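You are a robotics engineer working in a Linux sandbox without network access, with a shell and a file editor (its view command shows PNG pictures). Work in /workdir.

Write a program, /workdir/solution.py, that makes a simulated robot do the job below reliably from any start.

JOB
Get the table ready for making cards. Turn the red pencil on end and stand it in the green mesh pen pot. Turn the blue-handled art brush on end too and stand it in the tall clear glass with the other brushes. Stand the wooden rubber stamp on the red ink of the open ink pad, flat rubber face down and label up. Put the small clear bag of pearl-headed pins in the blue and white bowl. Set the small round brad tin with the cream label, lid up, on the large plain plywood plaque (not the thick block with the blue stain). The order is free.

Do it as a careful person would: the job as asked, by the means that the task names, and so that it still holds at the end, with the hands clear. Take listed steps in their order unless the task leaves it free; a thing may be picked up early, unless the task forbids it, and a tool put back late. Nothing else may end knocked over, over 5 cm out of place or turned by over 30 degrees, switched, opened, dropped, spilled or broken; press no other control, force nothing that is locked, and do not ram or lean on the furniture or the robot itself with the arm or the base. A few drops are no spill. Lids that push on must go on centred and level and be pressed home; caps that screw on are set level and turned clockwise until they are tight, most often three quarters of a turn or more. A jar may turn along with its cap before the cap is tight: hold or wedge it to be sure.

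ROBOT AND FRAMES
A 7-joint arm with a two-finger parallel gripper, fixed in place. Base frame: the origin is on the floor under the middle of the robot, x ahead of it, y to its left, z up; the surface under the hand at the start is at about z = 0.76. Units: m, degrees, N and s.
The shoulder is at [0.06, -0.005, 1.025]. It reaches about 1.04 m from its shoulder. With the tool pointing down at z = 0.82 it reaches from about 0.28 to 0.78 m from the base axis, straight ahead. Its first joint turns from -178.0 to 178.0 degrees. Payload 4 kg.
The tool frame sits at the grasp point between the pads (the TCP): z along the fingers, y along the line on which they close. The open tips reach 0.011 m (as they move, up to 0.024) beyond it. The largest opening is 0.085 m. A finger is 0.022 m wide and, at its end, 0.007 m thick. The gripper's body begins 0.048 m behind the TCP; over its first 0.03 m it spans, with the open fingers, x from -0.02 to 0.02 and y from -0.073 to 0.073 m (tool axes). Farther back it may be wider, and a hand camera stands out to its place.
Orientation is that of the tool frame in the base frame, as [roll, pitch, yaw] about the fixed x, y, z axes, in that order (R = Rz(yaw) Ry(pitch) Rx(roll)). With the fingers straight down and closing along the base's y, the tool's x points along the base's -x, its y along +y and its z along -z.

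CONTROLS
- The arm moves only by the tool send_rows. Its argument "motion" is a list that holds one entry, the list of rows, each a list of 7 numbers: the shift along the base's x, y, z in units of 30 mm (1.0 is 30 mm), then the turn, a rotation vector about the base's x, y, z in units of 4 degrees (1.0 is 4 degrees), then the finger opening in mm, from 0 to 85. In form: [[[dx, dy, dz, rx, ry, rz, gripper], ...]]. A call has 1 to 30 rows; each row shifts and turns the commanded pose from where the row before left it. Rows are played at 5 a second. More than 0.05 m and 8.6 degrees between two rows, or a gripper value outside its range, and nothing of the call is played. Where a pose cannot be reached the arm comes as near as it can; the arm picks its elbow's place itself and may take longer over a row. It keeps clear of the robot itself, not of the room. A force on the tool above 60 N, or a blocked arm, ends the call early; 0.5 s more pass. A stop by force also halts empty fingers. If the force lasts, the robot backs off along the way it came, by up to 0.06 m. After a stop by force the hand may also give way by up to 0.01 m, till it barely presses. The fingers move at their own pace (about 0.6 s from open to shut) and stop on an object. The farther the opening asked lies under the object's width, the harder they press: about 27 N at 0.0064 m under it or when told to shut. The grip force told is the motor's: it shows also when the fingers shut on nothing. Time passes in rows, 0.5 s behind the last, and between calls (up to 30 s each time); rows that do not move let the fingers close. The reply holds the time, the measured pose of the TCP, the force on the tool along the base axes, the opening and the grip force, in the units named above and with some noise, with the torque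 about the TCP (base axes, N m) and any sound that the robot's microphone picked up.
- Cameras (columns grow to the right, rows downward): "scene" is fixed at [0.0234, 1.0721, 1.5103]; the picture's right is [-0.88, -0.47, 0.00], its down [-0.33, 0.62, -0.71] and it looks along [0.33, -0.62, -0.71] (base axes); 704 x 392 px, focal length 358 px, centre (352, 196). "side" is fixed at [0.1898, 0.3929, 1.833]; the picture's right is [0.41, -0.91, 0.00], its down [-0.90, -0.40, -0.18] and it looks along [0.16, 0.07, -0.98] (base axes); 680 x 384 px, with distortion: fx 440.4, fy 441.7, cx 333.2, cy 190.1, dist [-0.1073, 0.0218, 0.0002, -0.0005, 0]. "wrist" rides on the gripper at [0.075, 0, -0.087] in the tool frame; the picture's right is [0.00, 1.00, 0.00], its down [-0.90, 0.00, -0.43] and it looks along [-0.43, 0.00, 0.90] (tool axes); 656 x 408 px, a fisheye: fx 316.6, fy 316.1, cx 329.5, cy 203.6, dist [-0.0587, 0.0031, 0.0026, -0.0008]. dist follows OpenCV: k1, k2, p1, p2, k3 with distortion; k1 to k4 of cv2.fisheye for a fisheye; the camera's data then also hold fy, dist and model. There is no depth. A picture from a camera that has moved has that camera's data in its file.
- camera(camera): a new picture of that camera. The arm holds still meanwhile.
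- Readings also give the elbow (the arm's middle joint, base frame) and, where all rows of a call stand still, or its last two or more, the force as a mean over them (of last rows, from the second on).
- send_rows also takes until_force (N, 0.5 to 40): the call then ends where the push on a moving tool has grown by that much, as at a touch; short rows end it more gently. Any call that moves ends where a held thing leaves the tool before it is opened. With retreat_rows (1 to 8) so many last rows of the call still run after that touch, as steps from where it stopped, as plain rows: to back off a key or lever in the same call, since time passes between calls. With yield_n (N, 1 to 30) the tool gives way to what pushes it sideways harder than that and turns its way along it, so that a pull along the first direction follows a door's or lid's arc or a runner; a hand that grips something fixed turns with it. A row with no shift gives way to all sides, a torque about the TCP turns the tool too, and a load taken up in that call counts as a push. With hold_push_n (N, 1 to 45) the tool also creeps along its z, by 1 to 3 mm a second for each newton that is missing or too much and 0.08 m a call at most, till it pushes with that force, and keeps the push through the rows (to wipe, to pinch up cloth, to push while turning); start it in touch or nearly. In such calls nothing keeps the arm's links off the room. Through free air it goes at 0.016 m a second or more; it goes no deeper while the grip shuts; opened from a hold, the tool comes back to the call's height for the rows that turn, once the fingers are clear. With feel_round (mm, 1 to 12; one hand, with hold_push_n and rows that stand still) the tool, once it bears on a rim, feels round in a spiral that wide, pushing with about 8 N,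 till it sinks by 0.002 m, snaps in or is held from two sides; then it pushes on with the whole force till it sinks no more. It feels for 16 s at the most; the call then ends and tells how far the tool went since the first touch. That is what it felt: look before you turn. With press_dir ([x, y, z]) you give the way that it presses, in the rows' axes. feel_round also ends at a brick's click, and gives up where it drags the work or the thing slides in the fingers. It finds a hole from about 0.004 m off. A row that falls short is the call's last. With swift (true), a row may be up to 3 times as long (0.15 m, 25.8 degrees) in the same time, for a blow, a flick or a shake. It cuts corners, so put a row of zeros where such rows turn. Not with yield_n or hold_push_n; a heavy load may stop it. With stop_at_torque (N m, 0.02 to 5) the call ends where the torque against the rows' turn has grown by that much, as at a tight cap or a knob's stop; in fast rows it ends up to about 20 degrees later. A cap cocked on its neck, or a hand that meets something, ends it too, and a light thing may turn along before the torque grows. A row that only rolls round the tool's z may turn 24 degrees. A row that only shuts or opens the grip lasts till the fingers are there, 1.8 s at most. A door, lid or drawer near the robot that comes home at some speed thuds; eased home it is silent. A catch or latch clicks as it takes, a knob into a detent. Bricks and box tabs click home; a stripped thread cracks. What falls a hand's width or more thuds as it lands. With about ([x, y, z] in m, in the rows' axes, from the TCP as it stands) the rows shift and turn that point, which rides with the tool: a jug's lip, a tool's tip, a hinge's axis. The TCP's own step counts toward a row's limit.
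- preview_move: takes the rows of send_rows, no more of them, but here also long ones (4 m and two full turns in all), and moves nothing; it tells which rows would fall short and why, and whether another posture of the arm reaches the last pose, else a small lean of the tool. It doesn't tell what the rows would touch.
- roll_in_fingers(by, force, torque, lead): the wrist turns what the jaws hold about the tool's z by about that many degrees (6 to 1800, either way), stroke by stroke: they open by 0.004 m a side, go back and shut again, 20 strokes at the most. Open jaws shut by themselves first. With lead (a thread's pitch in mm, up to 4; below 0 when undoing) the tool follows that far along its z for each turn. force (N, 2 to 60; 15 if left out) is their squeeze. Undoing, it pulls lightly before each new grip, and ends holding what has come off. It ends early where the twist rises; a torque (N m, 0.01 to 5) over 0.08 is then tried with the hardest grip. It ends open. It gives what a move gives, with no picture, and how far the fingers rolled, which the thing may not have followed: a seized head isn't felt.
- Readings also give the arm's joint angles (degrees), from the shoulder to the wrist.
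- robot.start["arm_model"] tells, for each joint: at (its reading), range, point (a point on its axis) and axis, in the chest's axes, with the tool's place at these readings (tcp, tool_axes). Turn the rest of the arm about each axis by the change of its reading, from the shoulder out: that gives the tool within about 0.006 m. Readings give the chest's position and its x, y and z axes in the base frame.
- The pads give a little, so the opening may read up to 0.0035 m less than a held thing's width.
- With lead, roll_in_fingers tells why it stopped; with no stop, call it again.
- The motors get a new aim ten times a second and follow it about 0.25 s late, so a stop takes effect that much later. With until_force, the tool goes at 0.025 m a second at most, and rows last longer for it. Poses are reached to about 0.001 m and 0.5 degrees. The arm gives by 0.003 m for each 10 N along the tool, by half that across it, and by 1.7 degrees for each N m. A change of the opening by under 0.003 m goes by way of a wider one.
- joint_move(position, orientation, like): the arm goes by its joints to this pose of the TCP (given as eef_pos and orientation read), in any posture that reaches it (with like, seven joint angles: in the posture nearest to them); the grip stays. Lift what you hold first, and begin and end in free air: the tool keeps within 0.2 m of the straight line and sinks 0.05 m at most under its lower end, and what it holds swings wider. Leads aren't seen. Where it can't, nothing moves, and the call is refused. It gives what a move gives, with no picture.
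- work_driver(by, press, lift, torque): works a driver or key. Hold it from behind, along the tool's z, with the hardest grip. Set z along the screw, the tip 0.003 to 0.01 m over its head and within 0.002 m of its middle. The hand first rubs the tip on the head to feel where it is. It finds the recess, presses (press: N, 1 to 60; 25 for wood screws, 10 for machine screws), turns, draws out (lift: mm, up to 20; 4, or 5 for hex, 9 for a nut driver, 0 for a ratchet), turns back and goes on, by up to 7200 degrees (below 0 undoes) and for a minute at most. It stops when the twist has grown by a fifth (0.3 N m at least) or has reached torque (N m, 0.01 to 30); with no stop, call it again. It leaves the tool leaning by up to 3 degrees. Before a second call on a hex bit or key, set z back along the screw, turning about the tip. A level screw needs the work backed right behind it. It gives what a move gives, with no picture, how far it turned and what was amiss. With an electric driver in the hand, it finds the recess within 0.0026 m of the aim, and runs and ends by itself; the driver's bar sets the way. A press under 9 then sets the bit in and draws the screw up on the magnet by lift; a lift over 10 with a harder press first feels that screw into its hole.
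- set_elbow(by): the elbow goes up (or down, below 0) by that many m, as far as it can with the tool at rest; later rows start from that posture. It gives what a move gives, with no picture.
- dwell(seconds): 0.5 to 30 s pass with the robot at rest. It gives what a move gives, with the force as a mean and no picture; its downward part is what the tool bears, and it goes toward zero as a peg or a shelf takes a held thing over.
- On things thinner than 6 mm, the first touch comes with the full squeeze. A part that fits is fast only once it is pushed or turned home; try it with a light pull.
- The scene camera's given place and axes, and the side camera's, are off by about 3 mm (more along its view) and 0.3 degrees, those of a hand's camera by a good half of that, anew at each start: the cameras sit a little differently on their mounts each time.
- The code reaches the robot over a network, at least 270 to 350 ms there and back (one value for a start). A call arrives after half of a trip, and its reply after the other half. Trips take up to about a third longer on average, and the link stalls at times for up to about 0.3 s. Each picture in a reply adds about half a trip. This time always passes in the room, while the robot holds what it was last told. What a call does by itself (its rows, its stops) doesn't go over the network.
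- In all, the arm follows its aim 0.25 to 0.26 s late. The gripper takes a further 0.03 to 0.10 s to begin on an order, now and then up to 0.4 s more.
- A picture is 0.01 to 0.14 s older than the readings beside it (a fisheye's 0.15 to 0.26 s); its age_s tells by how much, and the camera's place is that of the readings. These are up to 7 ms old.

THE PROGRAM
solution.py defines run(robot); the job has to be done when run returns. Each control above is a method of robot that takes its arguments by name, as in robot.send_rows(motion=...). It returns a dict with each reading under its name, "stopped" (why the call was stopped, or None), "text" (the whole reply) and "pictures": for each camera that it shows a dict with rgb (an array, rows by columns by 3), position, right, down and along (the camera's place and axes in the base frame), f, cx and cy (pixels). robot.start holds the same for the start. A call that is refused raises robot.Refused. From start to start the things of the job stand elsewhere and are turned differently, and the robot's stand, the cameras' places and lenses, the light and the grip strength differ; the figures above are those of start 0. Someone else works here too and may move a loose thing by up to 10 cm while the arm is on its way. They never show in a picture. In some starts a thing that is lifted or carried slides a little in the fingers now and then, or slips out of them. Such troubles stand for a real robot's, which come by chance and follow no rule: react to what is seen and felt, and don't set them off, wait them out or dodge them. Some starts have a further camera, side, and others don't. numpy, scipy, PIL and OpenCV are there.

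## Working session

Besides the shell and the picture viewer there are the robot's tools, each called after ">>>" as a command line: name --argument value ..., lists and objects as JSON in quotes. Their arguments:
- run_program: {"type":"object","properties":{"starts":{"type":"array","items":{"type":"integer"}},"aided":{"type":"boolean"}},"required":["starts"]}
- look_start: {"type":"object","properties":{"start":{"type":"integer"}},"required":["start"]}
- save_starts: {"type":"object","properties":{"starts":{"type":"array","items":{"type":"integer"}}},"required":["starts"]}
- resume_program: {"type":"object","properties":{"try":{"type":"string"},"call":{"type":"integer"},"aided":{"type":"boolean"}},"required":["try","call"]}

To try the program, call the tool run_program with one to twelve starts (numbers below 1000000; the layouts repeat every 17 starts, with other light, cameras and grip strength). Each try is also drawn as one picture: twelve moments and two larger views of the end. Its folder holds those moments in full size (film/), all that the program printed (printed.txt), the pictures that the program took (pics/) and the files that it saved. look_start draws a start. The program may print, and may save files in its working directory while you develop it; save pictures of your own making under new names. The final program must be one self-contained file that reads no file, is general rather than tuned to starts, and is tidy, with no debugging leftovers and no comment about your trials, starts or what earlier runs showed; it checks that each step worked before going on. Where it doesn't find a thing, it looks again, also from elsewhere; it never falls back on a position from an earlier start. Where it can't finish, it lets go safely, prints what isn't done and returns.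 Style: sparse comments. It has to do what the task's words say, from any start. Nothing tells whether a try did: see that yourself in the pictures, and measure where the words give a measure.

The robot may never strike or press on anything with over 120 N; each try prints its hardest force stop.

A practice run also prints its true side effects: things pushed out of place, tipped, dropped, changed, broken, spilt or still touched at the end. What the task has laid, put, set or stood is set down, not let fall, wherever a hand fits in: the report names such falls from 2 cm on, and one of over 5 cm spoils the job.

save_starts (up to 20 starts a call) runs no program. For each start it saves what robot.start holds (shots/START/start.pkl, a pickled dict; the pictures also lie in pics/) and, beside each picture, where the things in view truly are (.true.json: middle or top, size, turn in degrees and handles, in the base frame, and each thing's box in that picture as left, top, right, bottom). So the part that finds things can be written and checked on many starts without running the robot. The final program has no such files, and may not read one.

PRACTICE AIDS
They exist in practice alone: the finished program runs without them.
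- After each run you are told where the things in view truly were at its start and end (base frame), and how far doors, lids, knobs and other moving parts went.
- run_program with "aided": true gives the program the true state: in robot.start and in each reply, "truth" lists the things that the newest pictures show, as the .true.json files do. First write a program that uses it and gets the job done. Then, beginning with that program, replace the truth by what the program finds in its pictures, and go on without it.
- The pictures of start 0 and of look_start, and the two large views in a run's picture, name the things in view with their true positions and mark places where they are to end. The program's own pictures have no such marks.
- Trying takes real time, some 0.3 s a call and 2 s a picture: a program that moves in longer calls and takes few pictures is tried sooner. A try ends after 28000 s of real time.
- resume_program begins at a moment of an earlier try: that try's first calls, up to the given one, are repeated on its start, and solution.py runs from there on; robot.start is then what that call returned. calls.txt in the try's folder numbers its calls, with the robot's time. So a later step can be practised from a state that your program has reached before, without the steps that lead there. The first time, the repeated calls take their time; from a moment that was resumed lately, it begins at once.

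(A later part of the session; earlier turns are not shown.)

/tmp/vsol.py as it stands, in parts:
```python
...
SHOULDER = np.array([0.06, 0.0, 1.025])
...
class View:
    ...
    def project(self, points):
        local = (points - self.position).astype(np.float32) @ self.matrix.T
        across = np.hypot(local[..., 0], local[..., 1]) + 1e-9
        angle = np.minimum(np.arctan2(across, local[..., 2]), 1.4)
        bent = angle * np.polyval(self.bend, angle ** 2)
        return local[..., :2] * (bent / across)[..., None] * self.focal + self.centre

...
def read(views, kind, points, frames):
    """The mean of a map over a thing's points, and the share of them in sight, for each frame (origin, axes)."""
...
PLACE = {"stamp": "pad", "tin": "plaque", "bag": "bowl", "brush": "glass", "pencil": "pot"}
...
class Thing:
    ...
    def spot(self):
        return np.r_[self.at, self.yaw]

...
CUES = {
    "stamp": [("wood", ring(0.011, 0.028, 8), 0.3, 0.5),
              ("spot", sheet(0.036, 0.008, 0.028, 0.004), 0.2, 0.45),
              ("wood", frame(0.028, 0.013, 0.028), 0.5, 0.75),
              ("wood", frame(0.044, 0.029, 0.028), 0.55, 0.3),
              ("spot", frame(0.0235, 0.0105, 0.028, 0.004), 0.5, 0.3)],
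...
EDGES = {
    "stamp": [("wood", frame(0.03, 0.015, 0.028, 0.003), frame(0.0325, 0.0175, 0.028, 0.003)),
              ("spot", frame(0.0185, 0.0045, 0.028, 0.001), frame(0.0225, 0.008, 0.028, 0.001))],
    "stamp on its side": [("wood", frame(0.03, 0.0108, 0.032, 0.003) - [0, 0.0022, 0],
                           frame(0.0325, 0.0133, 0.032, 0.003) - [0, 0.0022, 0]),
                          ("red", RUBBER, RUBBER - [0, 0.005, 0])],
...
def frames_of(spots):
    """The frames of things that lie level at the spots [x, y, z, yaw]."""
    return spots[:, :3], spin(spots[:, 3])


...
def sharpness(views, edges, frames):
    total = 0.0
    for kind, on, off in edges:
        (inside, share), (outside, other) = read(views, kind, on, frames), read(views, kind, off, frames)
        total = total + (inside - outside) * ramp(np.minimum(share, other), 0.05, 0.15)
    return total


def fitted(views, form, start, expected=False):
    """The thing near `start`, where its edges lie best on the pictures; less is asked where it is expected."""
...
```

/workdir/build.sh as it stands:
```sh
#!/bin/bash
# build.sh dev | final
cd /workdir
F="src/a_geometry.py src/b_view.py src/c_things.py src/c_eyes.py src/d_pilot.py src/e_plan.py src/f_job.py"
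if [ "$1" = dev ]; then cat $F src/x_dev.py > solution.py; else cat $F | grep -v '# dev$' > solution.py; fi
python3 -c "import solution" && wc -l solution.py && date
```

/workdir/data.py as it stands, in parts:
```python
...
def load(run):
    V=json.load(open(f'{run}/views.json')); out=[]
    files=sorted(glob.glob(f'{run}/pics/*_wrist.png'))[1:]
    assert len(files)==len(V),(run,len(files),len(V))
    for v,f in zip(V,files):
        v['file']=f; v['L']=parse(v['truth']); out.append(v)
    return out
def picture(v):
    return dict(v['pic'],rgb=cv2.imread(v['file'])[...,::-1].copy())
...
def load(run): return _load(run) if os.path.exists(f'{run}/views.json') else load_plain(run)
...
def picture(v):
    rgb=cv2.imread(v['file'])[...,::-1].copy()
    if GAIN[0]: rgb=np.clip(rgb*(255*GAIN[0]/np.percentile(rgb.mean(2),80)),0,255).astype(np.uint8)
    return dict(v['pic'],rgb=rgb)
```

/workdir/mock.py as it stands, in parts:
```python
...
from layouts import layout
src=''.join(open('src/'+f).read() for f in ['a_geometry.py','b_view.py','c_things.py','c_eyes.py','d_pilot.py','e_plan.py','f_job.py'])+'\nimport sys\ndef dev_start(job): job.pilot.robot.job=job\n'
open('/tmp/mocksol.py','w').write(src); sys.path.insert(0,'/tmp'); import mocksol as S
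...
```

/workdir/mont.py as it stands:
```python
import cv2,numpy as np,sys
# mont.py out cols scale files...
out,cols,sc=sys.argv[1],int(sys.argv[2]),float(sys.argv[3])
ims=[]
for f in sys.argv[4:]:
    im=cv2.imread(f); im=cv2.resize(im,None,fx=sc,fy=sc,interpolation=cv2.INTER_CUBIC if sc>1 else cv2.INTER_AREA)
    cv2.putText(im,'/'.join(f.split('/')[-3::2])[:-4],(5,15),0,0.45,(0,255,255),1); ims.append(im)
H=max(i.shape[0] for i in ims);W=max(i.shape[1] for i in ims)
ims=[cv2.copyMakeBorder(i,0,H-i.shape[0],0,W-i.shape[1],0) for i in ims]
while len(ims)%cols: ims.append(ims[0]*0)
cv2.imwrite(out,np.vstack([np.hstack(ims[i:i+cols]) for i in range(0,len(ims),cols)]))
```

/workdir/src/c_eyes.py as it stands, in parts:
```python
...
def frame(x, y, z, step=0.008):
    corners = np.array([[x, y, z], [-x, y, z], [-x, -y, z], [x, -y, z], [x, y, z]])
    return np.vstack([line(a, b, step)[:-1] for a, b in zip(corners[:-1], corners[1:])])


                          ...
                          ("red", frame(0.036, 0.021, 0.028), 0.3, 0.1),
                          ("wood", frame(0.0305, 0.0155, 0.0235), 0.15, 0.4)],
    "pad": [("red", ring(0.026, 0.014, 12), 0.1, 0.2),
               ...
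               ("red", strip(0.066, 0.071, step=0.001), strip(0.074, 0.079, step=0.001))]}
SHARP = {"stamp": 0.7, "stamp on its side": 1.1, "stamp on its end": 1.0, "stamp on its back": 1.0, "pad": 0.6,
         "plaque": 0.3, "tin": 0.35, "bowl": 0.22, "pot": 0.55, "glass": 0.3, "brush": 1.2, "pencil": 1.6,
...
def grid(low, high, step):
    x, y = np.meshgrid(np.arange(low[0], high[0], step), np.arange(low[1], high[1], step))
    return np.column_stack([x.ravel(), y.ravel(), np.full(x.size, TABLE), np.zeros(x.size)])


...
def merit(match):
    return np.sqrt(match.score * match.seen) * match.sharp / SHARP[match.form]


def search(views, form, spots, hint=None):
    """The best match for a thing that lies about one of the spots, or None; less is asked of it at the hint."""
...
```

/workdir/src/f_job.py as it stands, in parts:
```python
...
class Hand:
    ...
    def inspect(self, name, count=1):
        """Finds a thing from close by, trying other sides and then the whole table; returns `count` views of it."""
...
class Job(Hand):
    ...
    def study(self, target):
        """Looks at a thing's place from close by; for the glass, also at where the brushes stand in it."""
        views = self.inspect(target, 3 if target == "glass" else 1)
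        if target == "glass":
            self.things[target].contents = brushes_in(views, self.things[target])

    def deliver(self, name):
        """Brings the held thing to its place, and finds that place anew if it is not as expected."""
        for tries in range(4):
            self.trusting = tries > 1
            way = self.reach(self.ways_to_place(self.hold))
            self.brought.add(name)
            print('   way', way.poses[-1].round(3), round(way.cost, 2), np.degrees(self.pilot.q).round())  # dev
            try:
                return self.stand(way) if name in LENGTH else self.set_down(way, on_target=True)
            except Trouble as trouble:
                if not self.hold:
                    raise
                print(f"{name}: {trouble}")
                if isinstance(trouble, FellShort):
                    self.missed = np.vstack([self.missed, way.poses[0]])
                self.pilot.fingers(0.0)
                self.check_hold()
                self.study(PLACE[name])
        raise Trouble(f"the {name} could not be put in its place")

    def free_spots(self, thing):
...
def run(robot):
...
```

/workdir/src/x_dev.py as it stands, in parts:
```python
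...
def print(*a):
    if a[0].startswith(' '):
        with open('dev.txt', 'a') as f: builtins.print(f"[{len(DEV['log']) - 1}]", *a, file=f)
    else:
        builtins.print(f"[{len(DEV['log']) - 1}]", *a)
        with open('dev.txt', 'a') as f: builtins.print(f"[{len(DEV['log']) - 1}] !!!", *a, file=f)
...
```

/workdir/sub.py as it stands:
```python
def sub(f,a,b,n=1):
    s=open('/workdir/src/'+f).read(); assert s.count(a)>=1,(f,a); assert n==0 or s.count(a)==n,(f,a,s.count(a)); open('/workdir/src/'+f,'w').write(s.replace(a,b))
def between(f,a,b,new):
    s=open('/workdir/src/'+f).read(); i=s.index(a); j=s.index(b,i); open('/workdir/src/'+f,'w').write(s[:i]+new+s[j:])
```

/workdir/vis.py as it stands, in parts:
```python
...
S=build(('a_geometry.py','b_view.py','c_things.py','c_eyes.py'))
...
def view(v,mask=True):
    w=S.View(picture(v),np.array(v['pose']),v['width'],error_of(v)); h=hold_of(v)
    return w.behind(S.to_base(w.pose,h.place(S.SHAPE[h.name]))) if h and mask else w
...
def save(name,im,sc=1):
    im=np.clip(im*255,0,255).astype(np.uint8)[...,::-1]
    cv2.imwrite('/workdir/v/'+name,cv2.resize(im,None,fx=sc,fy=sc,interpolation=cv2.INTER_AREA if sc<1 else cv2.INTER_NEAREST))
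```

```bash
cd /workdir; export OMP_NUM_THREADS=1 OPENBLAS_NUM_THREADS=1; sed -i 's/"stamp on its end": 1.0,/"stamp on its end": 1.25,/' src/c_eyes.py; cat > t62.py <<'E'
from vis import *
from itertools import combinations
forms=[f for f in S.SHAPE if f.startswith('stamp')]
def test(run,ids,c):
    V=load(run)
    if isinstance(ids[0],str): ids=[i for i,v in enumerate(V) if os.path.basename(v['file'])[:3] in ids]
    W={i:view(V[i]) for i in ids}
    if c is None: c=np.array([t for t in V[ids[0]]['truth'] if t['name']=='rubber stamp'][0]['centre'])
    for ii in [(i,) for i in ids]+list(combinations(ids,2)):
        ws=[W[i] for i in ii]
        if len(ws)>1 and np.linalg.norm((ws[0].position-ws[1].position)[:2])<.08: continue
        out={}
        for f in forms:
            m=S.search(ws,f,S.grid(c-.06,c+.06,.003))
            if m: out[f[9:] or 'UP']=(round(float(S.merit(m)),2),round(float(m.score),2))
        print(run[-8:],ii,[(w.position-c).round(2).tolist() for w in ws],max(out,key=out.get) if out else None,out)
test('runs/025_start331',['049','053','057','061'],np.array([.425,.154,.76]))
test('runs/025_start331',['281','310','348','355','395','399'],np.array([.425,.08,.76]))
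test(glob.glob('runs/014_start265')[0],[14,15,16],None)
test('runs/016_start39',[18,19,20,21,22],None)
test('runs/016_start45',[21,22,23,24],None)
E
python3 t62.py | cut -c1-200
```

```text
start331 (10,) [[-0.0, -0.06, 0.26]] its end {'its end': (1.59, 1.0)}
start331 (11,) [[-0.1, -0.03, 0.33]] its end {'its side': (0.77, 0.65), 'its end': (1.43, 1.0)}
start331 (12,) [[0.03, 0.01, 0.26]] its end {'its end': (1.59, 1.0)}
start331 (13,) [[-0.08, 0.03, 0.26]] its end {'its side': (1.01, 0.98), 'its end': (1.45, 1.0)}
start331 (10, 11) [[-0.0, -0.06, 0.26], [-0.1, -0.03, 0.33]] its end {'its end': (1.53, 1.0)}
start331 (10, 12) [[-0.0, -0.06, 0.26], [0.03, 0.01, 0.26]] its end {'its end': (1.52, 1.0)}
start331 (10, 13) [[-0.0, -0.06, 0.26], [-0.08, 0.03, 0.26]] its end {'its end': (1.46, 1.0)}
start331 (11, 12) [[-0.1, -0.03, 0.33], [0.03, 0.01, 0.26]] its end {'its end': (1.44, 1.0)}
start331 (12, 13) [[0.03, 0.01, 0.26], [-0.08, 0.03, 0.26]] its end {'its end': (1.46, 1.0)}
start331 (66,) [[-0.01, 0.15, 0.29]] its end {'its end': (1.14, 1.0)}
start331 (71,) [[-0.24, 0.27, 0.21]] UP {'UP': (1.64, 1.0)}
start331 (81,) [[-0.08, 0.21, 0.21]] UP {'UP': (1.13, 0.87)}
start331 (83,) [[-0.1, 0.18, 0.14]] UP {'UP': (1.47, 1.0)}
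start331 (94,) [[0.03, 0.0, 0.26]] its end {'its end': (1.6, 1.0)}
start331 (95,) [[-0.05, 0.05, 0.21]] its end {'UP': (0.53, 0.34), 'its end': (1.4, 1.0)}
start331 (66, 71) [[-0.01, 0.15, 0.29], [-0.24, 0.27, 0.21]] its end {'its end': (0.99, 0.99)}
start331 (66, 81) [[-0.01, 0.15, 0.29], [-0.08, 0.21, 0.21]] its end {'UP': (0.61, 0.58), 'its end': (0.66, 0.65)}
start331 (66, 83) [[-0.01, 0.15, 0.29], [-0.1, 0.18, 0.14]] UP {'UP': (0.89, 0.85), 'its end': (0.59, 0.57)}
start331 (66, 94) [[-0.01, 0.15, 0.29], [0.03, 0.0, 0.26]] its end {'its end': (1.42, 1.0)}
start331 (66, 95) [[-0.01, 0.15, 0.29], [-0.05, 0.05, 0.21]] its end {'its end': (1.31, 1.0)}
start331 (71, 81) [[-0.24, 0.27, 0.21], [-0.08, 0.21, 0.21]] UP {'UP': (0.93, 0.84)}
start331 (71, 83) [[-0.24, 0.27, 0.21], [-0.1, 0.18, 0.14]] UP {'UP': (1.3, 0.93)}
start331 (71, 94) [[-0.24, 0.27, 0.21], [0.03, 0.0, 0.26]] its end {'its end': (1.53, 1.0)}
start331 (71, 95) [[-0.24, 0.27, 0.21], [-0.05, 0.05, 0.21]] its end {'UP': (0.64, 0.47), 'its end': (1.36, 1.0)}
start331 (81, 94) [[-0.08, 0.21, 0.21], [0.03, 0.0, 0.26]] its end {'its end': (1.39, 1.0)}
start331 (81, 95) [[-0.08, 0.21, 0.21], [-0.05, 0.05, 0.21]] its end {'UP': (0.52, 0.39), 'its end': (1.27, 1.0)}
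start331 (83, 94) [[-0.1, 0.18, 0.14], [0.03, 0.0, 0.26]] its end {'its end': (1.35, 1.0)}
start331 (83, 95) [[-0.1, 0.18, 0.14], [-0.05, 0.05, 0.21]] its end {'UP': (0.58, 0.5), 'its end': (1.25, 1.0)}
start331 (94, 95) [[0.03, 0.0, 0.26], [-0.05, 0.05, 0.21]] its end {'its end': (1.42, 1.0)}
start265 (14,) [[-0.04, 0.01, 0.25]] its side {'its side': (1.72, 1.0), 'its end': (1.21, 1.0)}
start265 (15,) [[-0.16, 0.05, 0.24]] its side {'its side': (1.66, 1.0), 'its end': (1.2, 1.0)}
start265 (16,) [[-0.06, -0.12, 0.25]] its side {'its side': (1.25, 1.0), 'its end': (1.06, 1.0)}
start265 (14, 15) [[-0.04, 0.01, 0.25], [-0.16, 0.05, 0.24]] its side {'its side': (1.61, 1.0), 'its end': (0.61, 0.5)}
start265 (14, 16) [[-0.04, 0.01, 0.25], [-0.06, -0.12, 0.25]] its side {'its side': (1.52, 1.0), 'its end': (0.53, 0.46)}
start265 (15, 16) [[-0.16, 0.05, 0.24], [-0.06, -0.12, 0.25]] its side {'its side': (1.26, 1.0)}
_start39 (18,) [[0.03, 0.01, 0.25]] None {}
_start39 (19,) [[-0.07, 0.03, 0.25]] its back {'its back': (0.95, 0.85)}
_start39 (20,) [[0.03, 0.01, 0.25]] its back {'its back': (0.71, 0.4)}
_start39 (21,) [[0.03, 0.01, 0.25]] None {}
_start39 (22,) [[-0.05, 0.05, 0.2]] its back {'its back': (0.81, 0.6)}
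_start39 (18, 19) [[0.03, 0.01, 0.25], [-0.07, 0.03, 0.25]] its back {'its back': (0.82, 0.63)}
_start39 (18, 22) [[0.03, 0.01, 0.25], [-0.05, 0.05, 0.2]] its back {'its back': (0.75, 0.57)}
_start39 (19, 20) [[-0.07, 0.03, 0.25], [0.03, 0.01, 0.25]] its back {'its back': (0.78, 0.6)}
_start39 (19, 21) [[-0.07, 0.03, 0.25], [0.03, 0.01, 0.25]] its back {'its back': (0.76, 0.58)}
_start39 (20, 22) [[0.03, 0.01, 0.25], [-0.05, 0.05, 0.2]] its back {'its back': (0.65, 0.47)}
_start39 (21, 22) [[0.03, 0.01, 0.25], [-0.05, 0.05, 0.2]] its back {'its back': (0.6, 0.4)}
_start45 (21,) [[-0.07, 0.06, 0.24]] its side {'its side': (1.4, 1.0), 'its end': (1.23, 1.0)}
_start45 (22,) [[-0.02, -0.01, 0.24]] its side {'its side': (1.76, 1.0), 'its end': (1.2, 1.0)}
_start45 (23,) [[-0.02, -0.01, 0.24]] its side {'its side': (1.77, 1.0), 'its end': (1.2, 1.0)}
_start45 (24,) [[-0.04, 0.06, 0.2]] its side {'its side': (1.49, 1.0), 'its end': (1.29, 1.0)}
_start45 (21, 22) [[-0.07, 0.06, 0.24], [-0.02, -0.01, 0.24]] its side {'its side': (1.61, 1.0), 'its end': (0.53, 0.48)}
_start45 (21, 23) [[-0.07, 0.06, 0.24], [-0.02, -0.01, 0.24]] its side {'its side': (1.61, 1.0), 'its end': (0.52, 0.47)}
```

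```bash
cd /workdir; export OMP_NUM_THREADS=1 OPENBLAS_NUM_THREADS=1; cat > t63.py <<'E'
from vis import *
V=load('runs/016_start39'); ims=[]
f='stamp on its back'
for i in (18,19,20,21,22):
    v=V[i]; w=view(v); t=[t for t in v['truth'] if t['name']=='rubber stamp'][0]; c=np.array(t['centre'])
    ms=[S.fitted([w],f,np.r_[c[:2],.76,y]) for y in range(0,180,10)]; m=max(ms,key=lambda m:m.sharp)
    fr=S.frames_of(m.spot()[None])
    print(i,t,m.spot(),round(m.sharp,2),[round(float(S.read([w],k,p,fr)[0][0]),2) for k,p,_,_ in S.CUES[f]],[round(float(S.sharpness([w],[e],fr)[0]),2) for e in S.EDGES[f]])
    px=w.project(c[None])[0].astype(int); sl=np.s_[px[1]-55:px[1]+55,px[0]-55:px[0]+55]
    ims+=[picture(v)['rgb'][sl]/255.,w.maps['red'][sl],w.maps['wood'][sl]]
save('m.png',grid(ims,6),3)
E
python3 t63.py | cut -c1-400
```

```text
18 {'name': 'rubber stamp', 'centre': [0.436, 0.152, 0.774], 'size': [0.062, 0.032, 0.028], 'yaw': 43.0, 'tilt': 180, 'foot_top_z': [0.76, 0.788]} [ 0.4352  0.152   0.76   42.8293] 1.12 [1.0, 1.0, 0.0, 0.25] [0.83, 0.29]
19 {'name': 'rubber stamp', 'centre': [0.436, 0.152, 0.774], 'size': [0.062, 0.032, 0.028], 'yaw': 43.0, 'tilt': 180, 'foot_top_z': [0.76, 0.788]} [ 0.4345  0.1531  0.76   42.8293] 1.03 [1.0, 1.0, 0.0, 0.36] [0.89, 0.14]
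20 {'name': 'rubber stamp', 'centre': [0.436, 0.152, 0.774], 'size': [0.062, 0.032, 0.028], 'yaw': 43.0, 'tilt': 180, 'foot_top_z': [0.76, 0.788]} [ 0.4356  0.152   0.76   42.665 ] 1.11 [1.0, 1.0, 0.0, 0.25] [0.83, 0.28]
21 {'name': 'rubber stamp', 'centre': [0.436, 0.152, 0.774], 'size': [0.062, 0.032, 0.028], 'yaw': 43.0, 'tilt': 180, 'foot_top_z': [0.76, 0.788]} [ 0.4353  0.1517  0.76   42.9749] 1.11 [1.0, 1.0, 0.0, 0.26] [0.83, 0.28]
22 {'name': 'rubber stamp', 'centre': [0.436, 0.152, 0.774], 'size': [0.062, 0.032, 0.028], 'yaw': 43.0, 'tilt': 180, 'foot_top_z': [0.76, 0.788]} [ 0.4338  0.1523  0.76   43.2662] 1.04 [1.0, 1.0, 0.0, 0.3] [0.96, 0.08]
```

View /workdir/v/m.png

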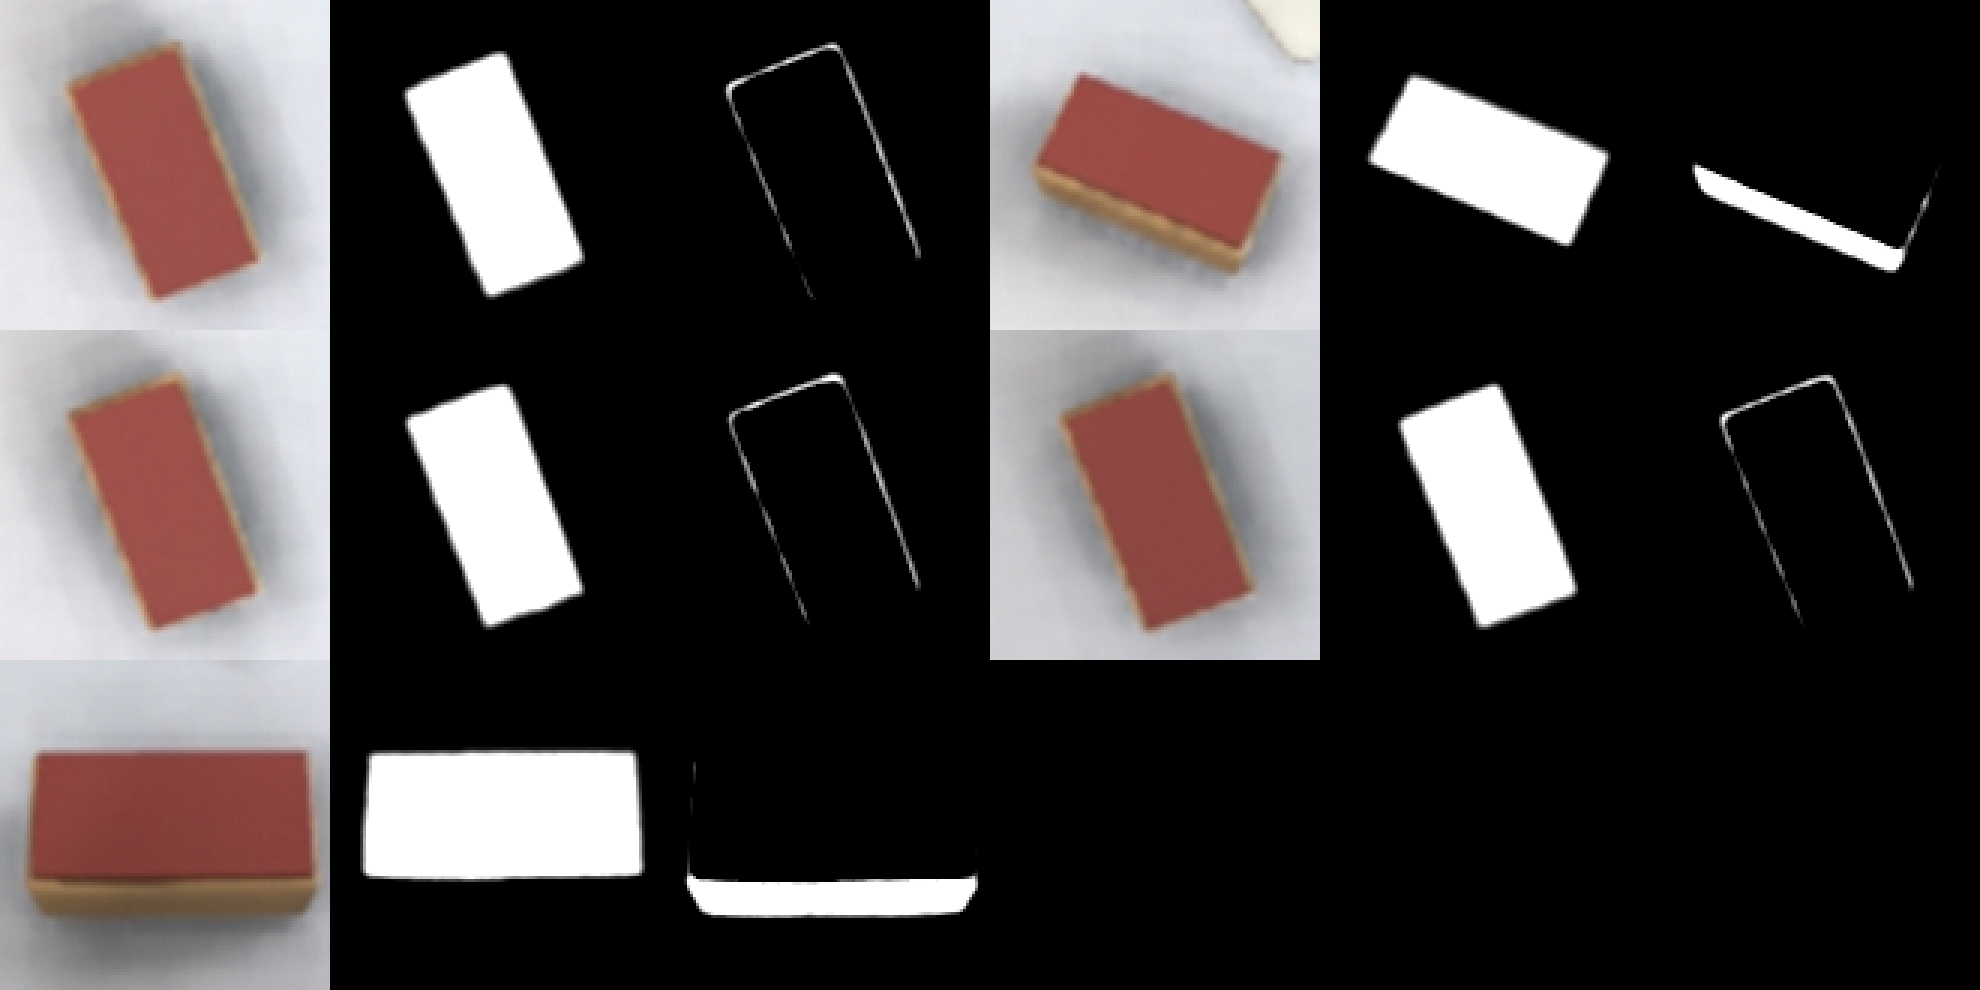

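```bash
cd /workdir; export OMP_NUM_THREADS=1 OPENBLAS_NUM_THREADS=1; python3 - <<'E'
from sub import *
sub('c_eyes.py','''("wood", frame(0.0305, 0.0155, 0.0235), 0.15, 0.4)],''','''("wood", frame(0.0305, 0.0155, 0.0235), 0.05, 0.22)],''')
sub('c_eyes.py','''"stamp on its back": 1.0, "pad"''','''"stamp on its back": 0.8, "pad"''')
sub('f_job.py','''            self.study(PLACE[name])
        self.inspect(name)
        onward = {}''','''            self.study(PLACE[name])
        self.inspect(name, 2 if name == "stamp" and name in self.eyes.dropped else 1)
        onward = {}''')
E
cat > t64.py <<'E'
from vis import *
forms=[f for f in S.SHAPE if f.startswith('stamp')]
for run in sorted(glob.glob(sys.argv[1])):
    V=load(run)[:6]; ws=[view(v) for v in V]
    spots=S.grid((0.1,-0.5),(1.0,1.0),.003); spots=spots[np.linalg.norm(spots[:,:2]-S.SHOULDER[:2],axis=1)<.98]
    out=[]
    for f in forms:
        m=S.search(ws,f,spots)
        if m: out.append(f"{f[9:] or 'UP'} {m.spot()[[0,1]].round(2).tolist()} sc{m.score:.2f} M{S.merit(m):.2f}")
    print(run[-8:],' | '.join(out),flush=True)
E
python3 t64.py 'runs/025_*' & python3 t64.py 'runs/02[34]_*' ; wait
```

```text
start329 UP [0.44, 0.31] sc1.00 M1.38
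start314 UP [0.48, 0.11] sc1.00 M1.46
start330 UP [0.51, 0.23] sc1.00 M1.38
start315 UP [0.53, 0.26] sc1.00 M1.50
start331 UP [0.48, 0.11] sc1.00 M1.24
start317 UP [0.49, 0.27] sc1.00 M1.44
start332 UP [0.53, 0.26] sc1.00 M1.64
start318 UP [0.56, 0.19] sc1.00 M1.56
start319 UP [0.57, 0.18] sc0.84 M0.84
start333 UP [0.52, 0.34] sc1.00 M1.50
start320 UP [0.5, 0.33] sc1.00 M1.12
start334 UP [0.49, 0.26] sc1.00 M1.45
start321 UP [0.66, 0.08] sc1.00 M1.16
start335 UP [0.56, 0.19] sc1.00 M1.35
start322 UP [0.56, 0.02] sc1.00 M1.46
start336 UP [0.57, 0.18] sc1.00 M1.28
start314 UP [0.48, 0.11] sc1.00 M1.39
start337 UP [0.5, 0.32] sc1.00 M1.53
start338 UP [0.66, 0.08] sc1.00 M1.38
start322 UP [0.56, 0.02] sc1.00 M1.45
start339 UP [0.56, 0.02] sc1.00 M1.25
start323 UP [0.51, 0.32] sc1.00 M1.51
start340 UP [0.51, 0.31] sc1.00 M1.21
start324 UP [0.63, 0.41] sc1.00 M1.37
start325 UP [0.44, 0.21] sc1.00 M1.14
start326 UP [0.59, -0.09] sc1.00 M1.58
start327 UP [0.47, 0.22] sc1.00 M1.51
start328 UP [0.5, 0.21] sc1.00 M1.08
```

```bash
cd /workdir; ./build.sh dev
```

```text
1858 solution.py
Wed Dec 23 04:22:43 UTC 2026
```

>>> run_program --starts '[331,334,339]'

```text
start 331: the program ran to its end; ended at 496 s after 244 calls; force stops 0; side effects: none; picture: runs/026_start331/film.png
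truly, at the start (base frame, m): pencil middle [0.296, 0.193, 0.764], turned -117.0 degrees; pen pot middle [0.493, 0.244, 0.809], turned 91.0 degrees; art brush middle [0.394, 0.212, 0.765], turned -97.0 degrees; tall glass middle [0.619, 0.107, 0.835], turned 105.0 degrees; rubber stamp middle [0.479, 0.105, 0.774], turned 94.0 degrees; ink pad top [0.649, 0.222, 0.774], turned -94.0 degrees; bag of pearl pins middle [0.599, 0.368, 0.783], turned 159.0 degrees; cereal bowl middle [0.26, 0.756, 0.79], turned 147.0 degrees; round brad tin middle [0.606, 0.472, 0.769], turned -138.0 degrees; plywood plaque middle [0.275, 0.505, 0.764], turned -170.0 degrees; art brush middle [0.608, 0.09, 0.884], turned -161.0 degrees; art brush middle [0.6, 0.116, 0.886], turned 154.0 degrees; art brush middle [0.608, 0.125, 0.886], turned 123.0 degrees; cream mount board middle [0.5, 0.0, 0.761], turned -81.0 degrees; grey mount board middle [0.595, 0.0, 0.761], turned -97.0 degrees; leather offcut middle [0.701, 0.029, 0.761], turned -70.0 degrees
truly, at the end (base frame, m): pencil middle [0.557, 0.252, 0.826], turned 6.0 degrees; pen pot middle [0.487, 0.242, 0.809], turned 89.0 degrees; art brush middle [0.634, 0.095, 0.885], turned -51.0 degrees; tall glass middle [0.619, 0.107, 0.835], turned 105.0 degrees; rubber stamp middle [0.646, 0.223, 0.788], turned -88.0 degrees; ink pad top [0.648, 0.222, 0.774], turned -94.0 degrees; bag of pearl pins middle [0.26, 0.755, 0.804], turned 166.0 degrees; cereal bowl middle [0.26, 0.756, 0.79], turned 146.0 degrees; round brad tin middle [0.275, 0.506, 0.778], turned -111.0 degrees; plywood plaque middle [0.275, 0.505, 0.764], turned -170.0 degrees; art brush middle [0.608, 0.125, 0.886], turned 123.0 degrees; art brush middle [0.6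, 0.116, 0.886], turned 154.0 degrees; art brush middle [0.608, 0.09, 0.884], turned -161.0 degrees; ink pad middle [0.684, 0.219, 0.768], turned -94.0 degrees; mount board gift tag middle [0.78, 0.12, 0.761], turned -62.0 degrees; leather offcut middle [0.701, 0.029, 0.761], turned -70.0 degrees
truly, parts that move: right chest buckle turns from 170 (shut) to 0 (open) degrees: 22 at the start, 22 to 22 on the way, 22 at the end; charm organiser right clip turns from 0 (shut) to 100 (open) degrees: -0 at the start, -0 to -0 on the way, -0 at the end; charm organiser left clip turns from 0 (shut) to 100 (open) degrees: -0 at the start, -0 to -0 on the way, -0 at the end
[47] pencil: the pencil has slid in the fingers
[51] pencil: the pencil met something at the mouth of the pot
[55] pencil: the pencil met something at the mouth of the pot
[67] All five things are in their places.

start 334: the program ran to its end; ended at 588 s after 305 calls; force stops 0; side effects: none; picture: runs/026_start334/film.png
truly, at the start (base frame, m): pencil middle [0.293, 0.147, 0.764], turned -3.0 degrees; pen pot middle [0.52, 0.41, 0.809], turned -90.0 degrees; art brush middle [0.349, 0.281, 0.765], turned -80.0 degrees; tall glass middle [0.605, 0.18, 0.835], turned 64.0 degrees; rubber stamp middle [0.493, 0.264, 0.774], turned 38.0 degrees; ink pad top [0.713, 0.334, 0.774], turned 88.0 degrees; bag of pearl pins middle [0.48, 0.505, 0.783], turned 108.0 degrees; cereal bowl middle [0.332, 0.766, 0.79], turned 73.0 degrees; round brad tin middle [0.656, 0.522, 0.769], turned -138.0 degrees; plywood plaque middle [0.306, 0.524, 0.764], turned -122.0 degrees
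truly, at the end (base frame, m): pencil middle [0.542, 0.431, 0.849], turned -135.0 degrees; pen pot middle [0.52, 0.41, 0.809], turned -90.0 degrees; art brush middle [0.614, 0.161, 0.885], turned -69.0 degrees; tall glass middle [0.605, 0.18, 0.835], turned 64.0 degrees; rubber stamp middle [0.715, 0.334, 0.788], turned 88.0 degrees; ink pad top [0.713, 0.334, 0.774], turned 88.0 degrees; bag of pearl pins middle [0.331, 0.766, 0.804], turned 71.0 degrees; cereal bowl middle [0.333, 0.765, 0.79], turned 73.0 degrees; round brad tin middle [0.306, 0.523, 0.778], turned -115.0 degrees; plywood plaque middle [0.306, 0.524, 0.764], turned -122.0 degrees; art brush middle [0.608, 0.201, 0.886], turned 82.0 degrees; art brush middle [0.596, 0.2, 0.886], turned 113.0 degrees; art brush middle [0.586, 0.174, 0.884], turned 158.0 degrees; ink pad middle [0.677, 0.335, 0.768], turned 88.0 degrees; yarn pompom middle [0.854, 0.522, 0.917], turned -91.0 degrees; mount board gift tag middle [0.83, 0.17, 0.761], turned -62.0 degrees
truly, parts that move: charm organiser right clip turns from 0 (shut) to 100 (open) degrees: -0 at the start, -0 to -0 on the way, -0 at the end
[25] bag: a move was stopped (stopped in row 3: the held thing left the tool; the commanded pose is now the measured one)
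[40] DBG 27 [   0.556    0.057    1.133 -113.777  -35.1     -0.2  ] [ 0.362  0.105  1.132  8.8   16.9   -0.3  ] [-34. -16. -40. 102. -11.  73.   4.] ["rm can: row 1 (row 1: the arm would meet the robot's body; short by 0.004 m and 6.0 degrees)"]
[40] DBG refused it found no way there; nothing moved
[40] DBG refused it found no way there; nothing moved
[40] DBG refused it found no way there; nothing moved
[40] DBG refused it found no way there; nothing moved
[40] brush: the arm finds no clear way
[72] All five things are in their places.

start 339: the program ran to its end; ended at 433 s after 238 calls; force stops 0; side effects: none; picture: runs/026_start339/film.png
truly, at the start (base frame, m): pencil middle [0.301, 0.162, 0.764], turned -99.0 degrees; pen pot middle [0.542, 0.138, 0.809], turned -8.0 degrees; art brush middle [0.34, -0.028, 0.765], turned -169.0 degrees; tall glass middle [0.571, -0.084, 0.835], turned 127.0 degrees; rubber stamp middle [0.562, 0.018, 0.774], turned -49.0 degrees; ink pad top [0.807, 0.076, 0.774], turned 20.0 degrees; bag of pearl pins middle [0.455, 0.268, 0.783], turned -48.0 degrees; cereal bowl middle [0.458, 0.699, 0.79], turned -38.0 degrees; round brad tin middle [0.656, 0.272, 0.769], turned -138.0 degrees; plywood plaque middle [0.331, 0.499, 0.764], turned -9.0 degrees
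truly, at the end (base frame, m): pencil middle [0.558, 0.137, 0.835], turned -179.0 degrees; pen pot middle [0.543, 0.139, 0.809], turned -8.0 degrees; art brush middle [0.59, -0.075, 0.885], turned 26.0 degrees; tall glass middle [0.571, -0.084, 0.835], turned 127.0 degrees; rubber stamp middle [0.811, 0.072, 0.788], turned 21.0 degrees; ink pad top [0.81, 0.075, 0.774], turned 22.0 degrees; bag of pearl pins middle [0.458, 0.697, 0.804], turned -33.0 degrees; cereal bowl middle [0.458, 0.699, 0.79], turned -38.0 degrees; round brad tin middle [0.331, 0.498, 0.778], turned -101.0 degrees; plywood plaque middle [0.331, 0.499, 0.764], turned -9.0 degrees; ink pad middle [0.796, 0.108, 0.768], turned 22.0 degrees; yarn pompom middle [0.854, 0.272, 0.917], turned -91.0 degrees; right chest handle middle [0.905, 0.25, 0.895], turned to 70.0 degrees (shut -50.0, open 78.0); art brush middle [0.554, -0.072, 0.886], turned 145.0 degrees; art brush middle [0.549, -0.083, 0.886], turned 176.0 degrees; mount board gift tag middle [0.83, -0.08, 0.761], turned -62.0 degrees
truly, parts that move: charm organiser right clip turns from 0 (shut) to 100 (open) degrees: -0 at the start, -0 to -0 on the way, -0 at the end; charm organiser left clip turns from 0 (shut) to 100 (open) degrees: -0 at the start, -0 to -0 on the way, -0 at the end; right chest handle turns from -50 (shut) to 78 (open) degrees: 70 at the start, 70 to 70 on the way, 70 at the end; right chest buckle turns from 170 (shut) to 0 (open) degrees: 22 at the start, 22 to 22 on the way, 22 at the end
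[9] stamp: a move was stopped (stopped in row 12: the held thing left the tool; the commanded pose is now the measured one)
[56] pencil: a move was stopped (stopped in row 2: the held thing left the tool; the commanded pose is now the measured one)
[62] All five things are in their places.
```

```bash
cd /workdir; grep -n "" runs/026_start331/dev.txt | tail -60 | cut -d: -f2- | cut -c1-230; python3 mont.py v/m.png 4 0.73 $(ls runs/026_start331/pics/*_wrist.png | sed -n '46,65p')
```

```text
[42]      refresh glass ([0.618, 0.108, 0.76, 0.0], 1.0, 1.0, 0.63, 0.8)
[42]      standing brush 0.88 [[0.016, 0.004, 0.013], [0.018, -0.029, 0.236]]
[43]      refresh pencil ([0.296, 0.194, 0.76, 242.467], 1.0, 1.0, 2.82, 2.1)
[43]    grip pencil [  0.326   0.251   0.786 242.467  48.      0.   ] 0.26 318.6
[44]      refresh pencil ([0.294, 0.193, 0.76, 242.734], 1.0, 1.0, 2.79, 1.9)
[45]      refresh pencil ([0.294, 0.193, 0.76, 242.734], 1.0, 1.0, 2.71, 0.4)
[45]      feel: stopped in row 9: the force on the tool changed by as much as was asked; the commanded pose now lies on the row's line, as far along as the tool got [-0.0015 -0.0002  0.0123] [-0.2  1.   1.2]
[46]      refresh pencil ([0.294, 0.193, 0.76, 242.734], 1.0, 1.0, 2.65, 0.4)
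[46]      width pencil 0.0074 [-0.2  0.4 -0.5] tilt 48.1
[46]    way [   0.505    0.255    0.916 -142.448  -36.189    0.1  ] 0.08 [  50.   -4.   28.  126.  -26.   19. -143.]
[47]      pencil slide -0.026 8.5 2.4 0.9
[47]      refresh pot ([0.491, 0.245, 0.76, 0.0], 1.0, 0.88, 1.19, 2.3)
[47] !!! pencil: the pencil has slid in the fingers
[48]      refresh pot ([0.493, 0.244, 0.76, 0.0], 1.0, 0.78, 1.81, 2.2)
[48]    way [   0.498    0.253    0.887 -118.565  -44.689    0.114] 2.16 [ 30.  11.  38. 127. -77.  54. -57.]
[49]      pencil slide 0.0 0.0 2.77 2.77
[49]      refresh pot ([0.49, 0.244, 0.76, 0.0], 1.0, 0.89, 1.2, 2.6)
[50]      pencil slide 0.0 0.0 2.8 2.8
[50]      refresh pot ([0.49, 0.245, 0.76, 0.0], 1.0, 0.53, 1.51, 0.6)
[51]      pencil slide 0.001 -1.0 2.77 2.77
[51]      refresh pot ([0.491, 0.245, 0.76, 0.0], 1.0, 0.58, 1.55, 0.4)
[51]      feel: stopped in row 4: the force on the tool changed by as much as was asked; the commanded pose now lies on the row's line, as far along as the tool got [-0.0002 -0.0004  0.0651] [ 0.7 -0.4 -0.8]
[51] !!! pencil: the pencil met something at the mouth of the pot
[52]      refresh pot ([0.492, 0.243, 0.76, 0.0], 1.0, 0.78, 1.79, 2.3)
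[52]    way [   0.497    0.253    0.887 -118.623  -44.689    0.114] 2.16 [ 30.  10.  38. 127. -76.  54. -58.]
[53]      pencil slide 0.001 -5.5 2.73 2.15
[53]      refresh pot ([0.49, 0.243, 0.76, 0.0], 1.0, 0.89, 1.23, 2.7)
[54]      pencil slide 0.0 -0.5 2.8 2.77
[54]      refresh pot ([0.49, 0.244, 0.76, 0.0], 1.0, 0.64, 1.61, 0.8)
[55]      pencil slide 0.0 -0.5 2.79 2.78
[55]      refresh pot ([0.49, 0.244, 0.76, 0.0], 1.0, 0.67, 1.6, 0.4)
[55]      feel: stopped in row 4: the force on the tool changed by as much as was asked; the commanded pose now lies on the row's line, as far along as the tool got [0.0015 0.0023 0.0661] [ 0.6  0.5 -1.1]
[55] !!! pencil: the pencil met something at the mouth of the pot
[56]      refresh pot ([0.493, 0.244, 0.76, 0.0], 1.0, 0.8, 1.79, 3.2)
[56]    way [   0.505    0.246    0.89  -174.544  -39.189    0.104] 1.76 [ 54.   5.  -1. 126.  66.  36.  80.]
[57]      pencil slide 0.001 -1.0 2.76 2.69
[57]      refresh pot ([0.491, 0.246, 0.76, 0.0], 1.0, 0.89, 1.03, 2.7)
[58]      pencil slide 0.001 7.0 2.29 1.64
[58]      refresh pot ([0.491, 0.246, 0.76, 0.0], 1.0, 0.62, 1.51, 0.9)
[59]      pencil slide 0.0 6.0 2.69 1.36
[59]      refresh pot ([0.492, 0.246, 0.76, 0.0], 1.0, 0.55, 1.31, 1.1)
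[60]      refresh pot ([0.49, 0.245, 0.76, 0.0], 1.0, 0.88, 0.64, 2.4)
[60]      feel: stopped in row 13: the force on the tool changed by as much as was asked; the commanded pose now lies on the row's line, as far along as the tool got [-0.0044 -0.0011  0.0072] [ 0.2  0.2 -0.7]
[60]      landed pencil 0.012191504796722152
[61]      refresh pot ([0.49, 0.243, 0.76, 0.0], 0.5, 0.89, 0.36, 2.7)
[62]      refresh pot ([0.487, 0.243, 0.76, 0.0], 1.0, 1.0, 1.67, 2.8)
[62]      standing pencil 0.82 [[0.026, 0.014, 0.004], [0.017, -0.001, 0.175]]
[63]      refresh pot ([0.487, 0.243, 0.76, 0.0], 1.0, 1.0, 1.69, 0.1)
[63]      standing pencil 0.81 [[0.026, 0.014, 0.004], [0.017, -0.001, 0.175]]
[64]      refresh glass ([0.618, 0.107, 0.76, 0.0], 1.0, 1.0, 0.66, 0.8)
[64]      standing brush 0.85 [[0.016, 0.004, 0.013], [0.018, -0.029, 0.236]]
[65]      refresh bowl ([0.261, 0.757, 0.76, 0.0], 1.0, 1.0, 0.85, 0.8)
[65]      filled 0.6
[66]      refresh plaque ([0.275, 0.506, 0.76, 9.748], 1.0, 0.73, 0.77, 0.3)
[66]      refresh tin ([0.275, 0.506, 0.769, 26.338], 1.0, 1.0, 0.68, 0.5)
[66]      offsets tin [0.0363 0.0368]
[67]      refresh pad ([0.647, 0.222, 0.76, 266.08], 1.0, 1.0, 1.41, 0.4)
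[67]      refresh stamp ([0.644, 0.223, 0.774, 91.807], 1.0, 1.0, 1.71, 0.2)
[67]      offsets stamp [0.0333 0.0215]
[67] !!! All five things are in their places.
```

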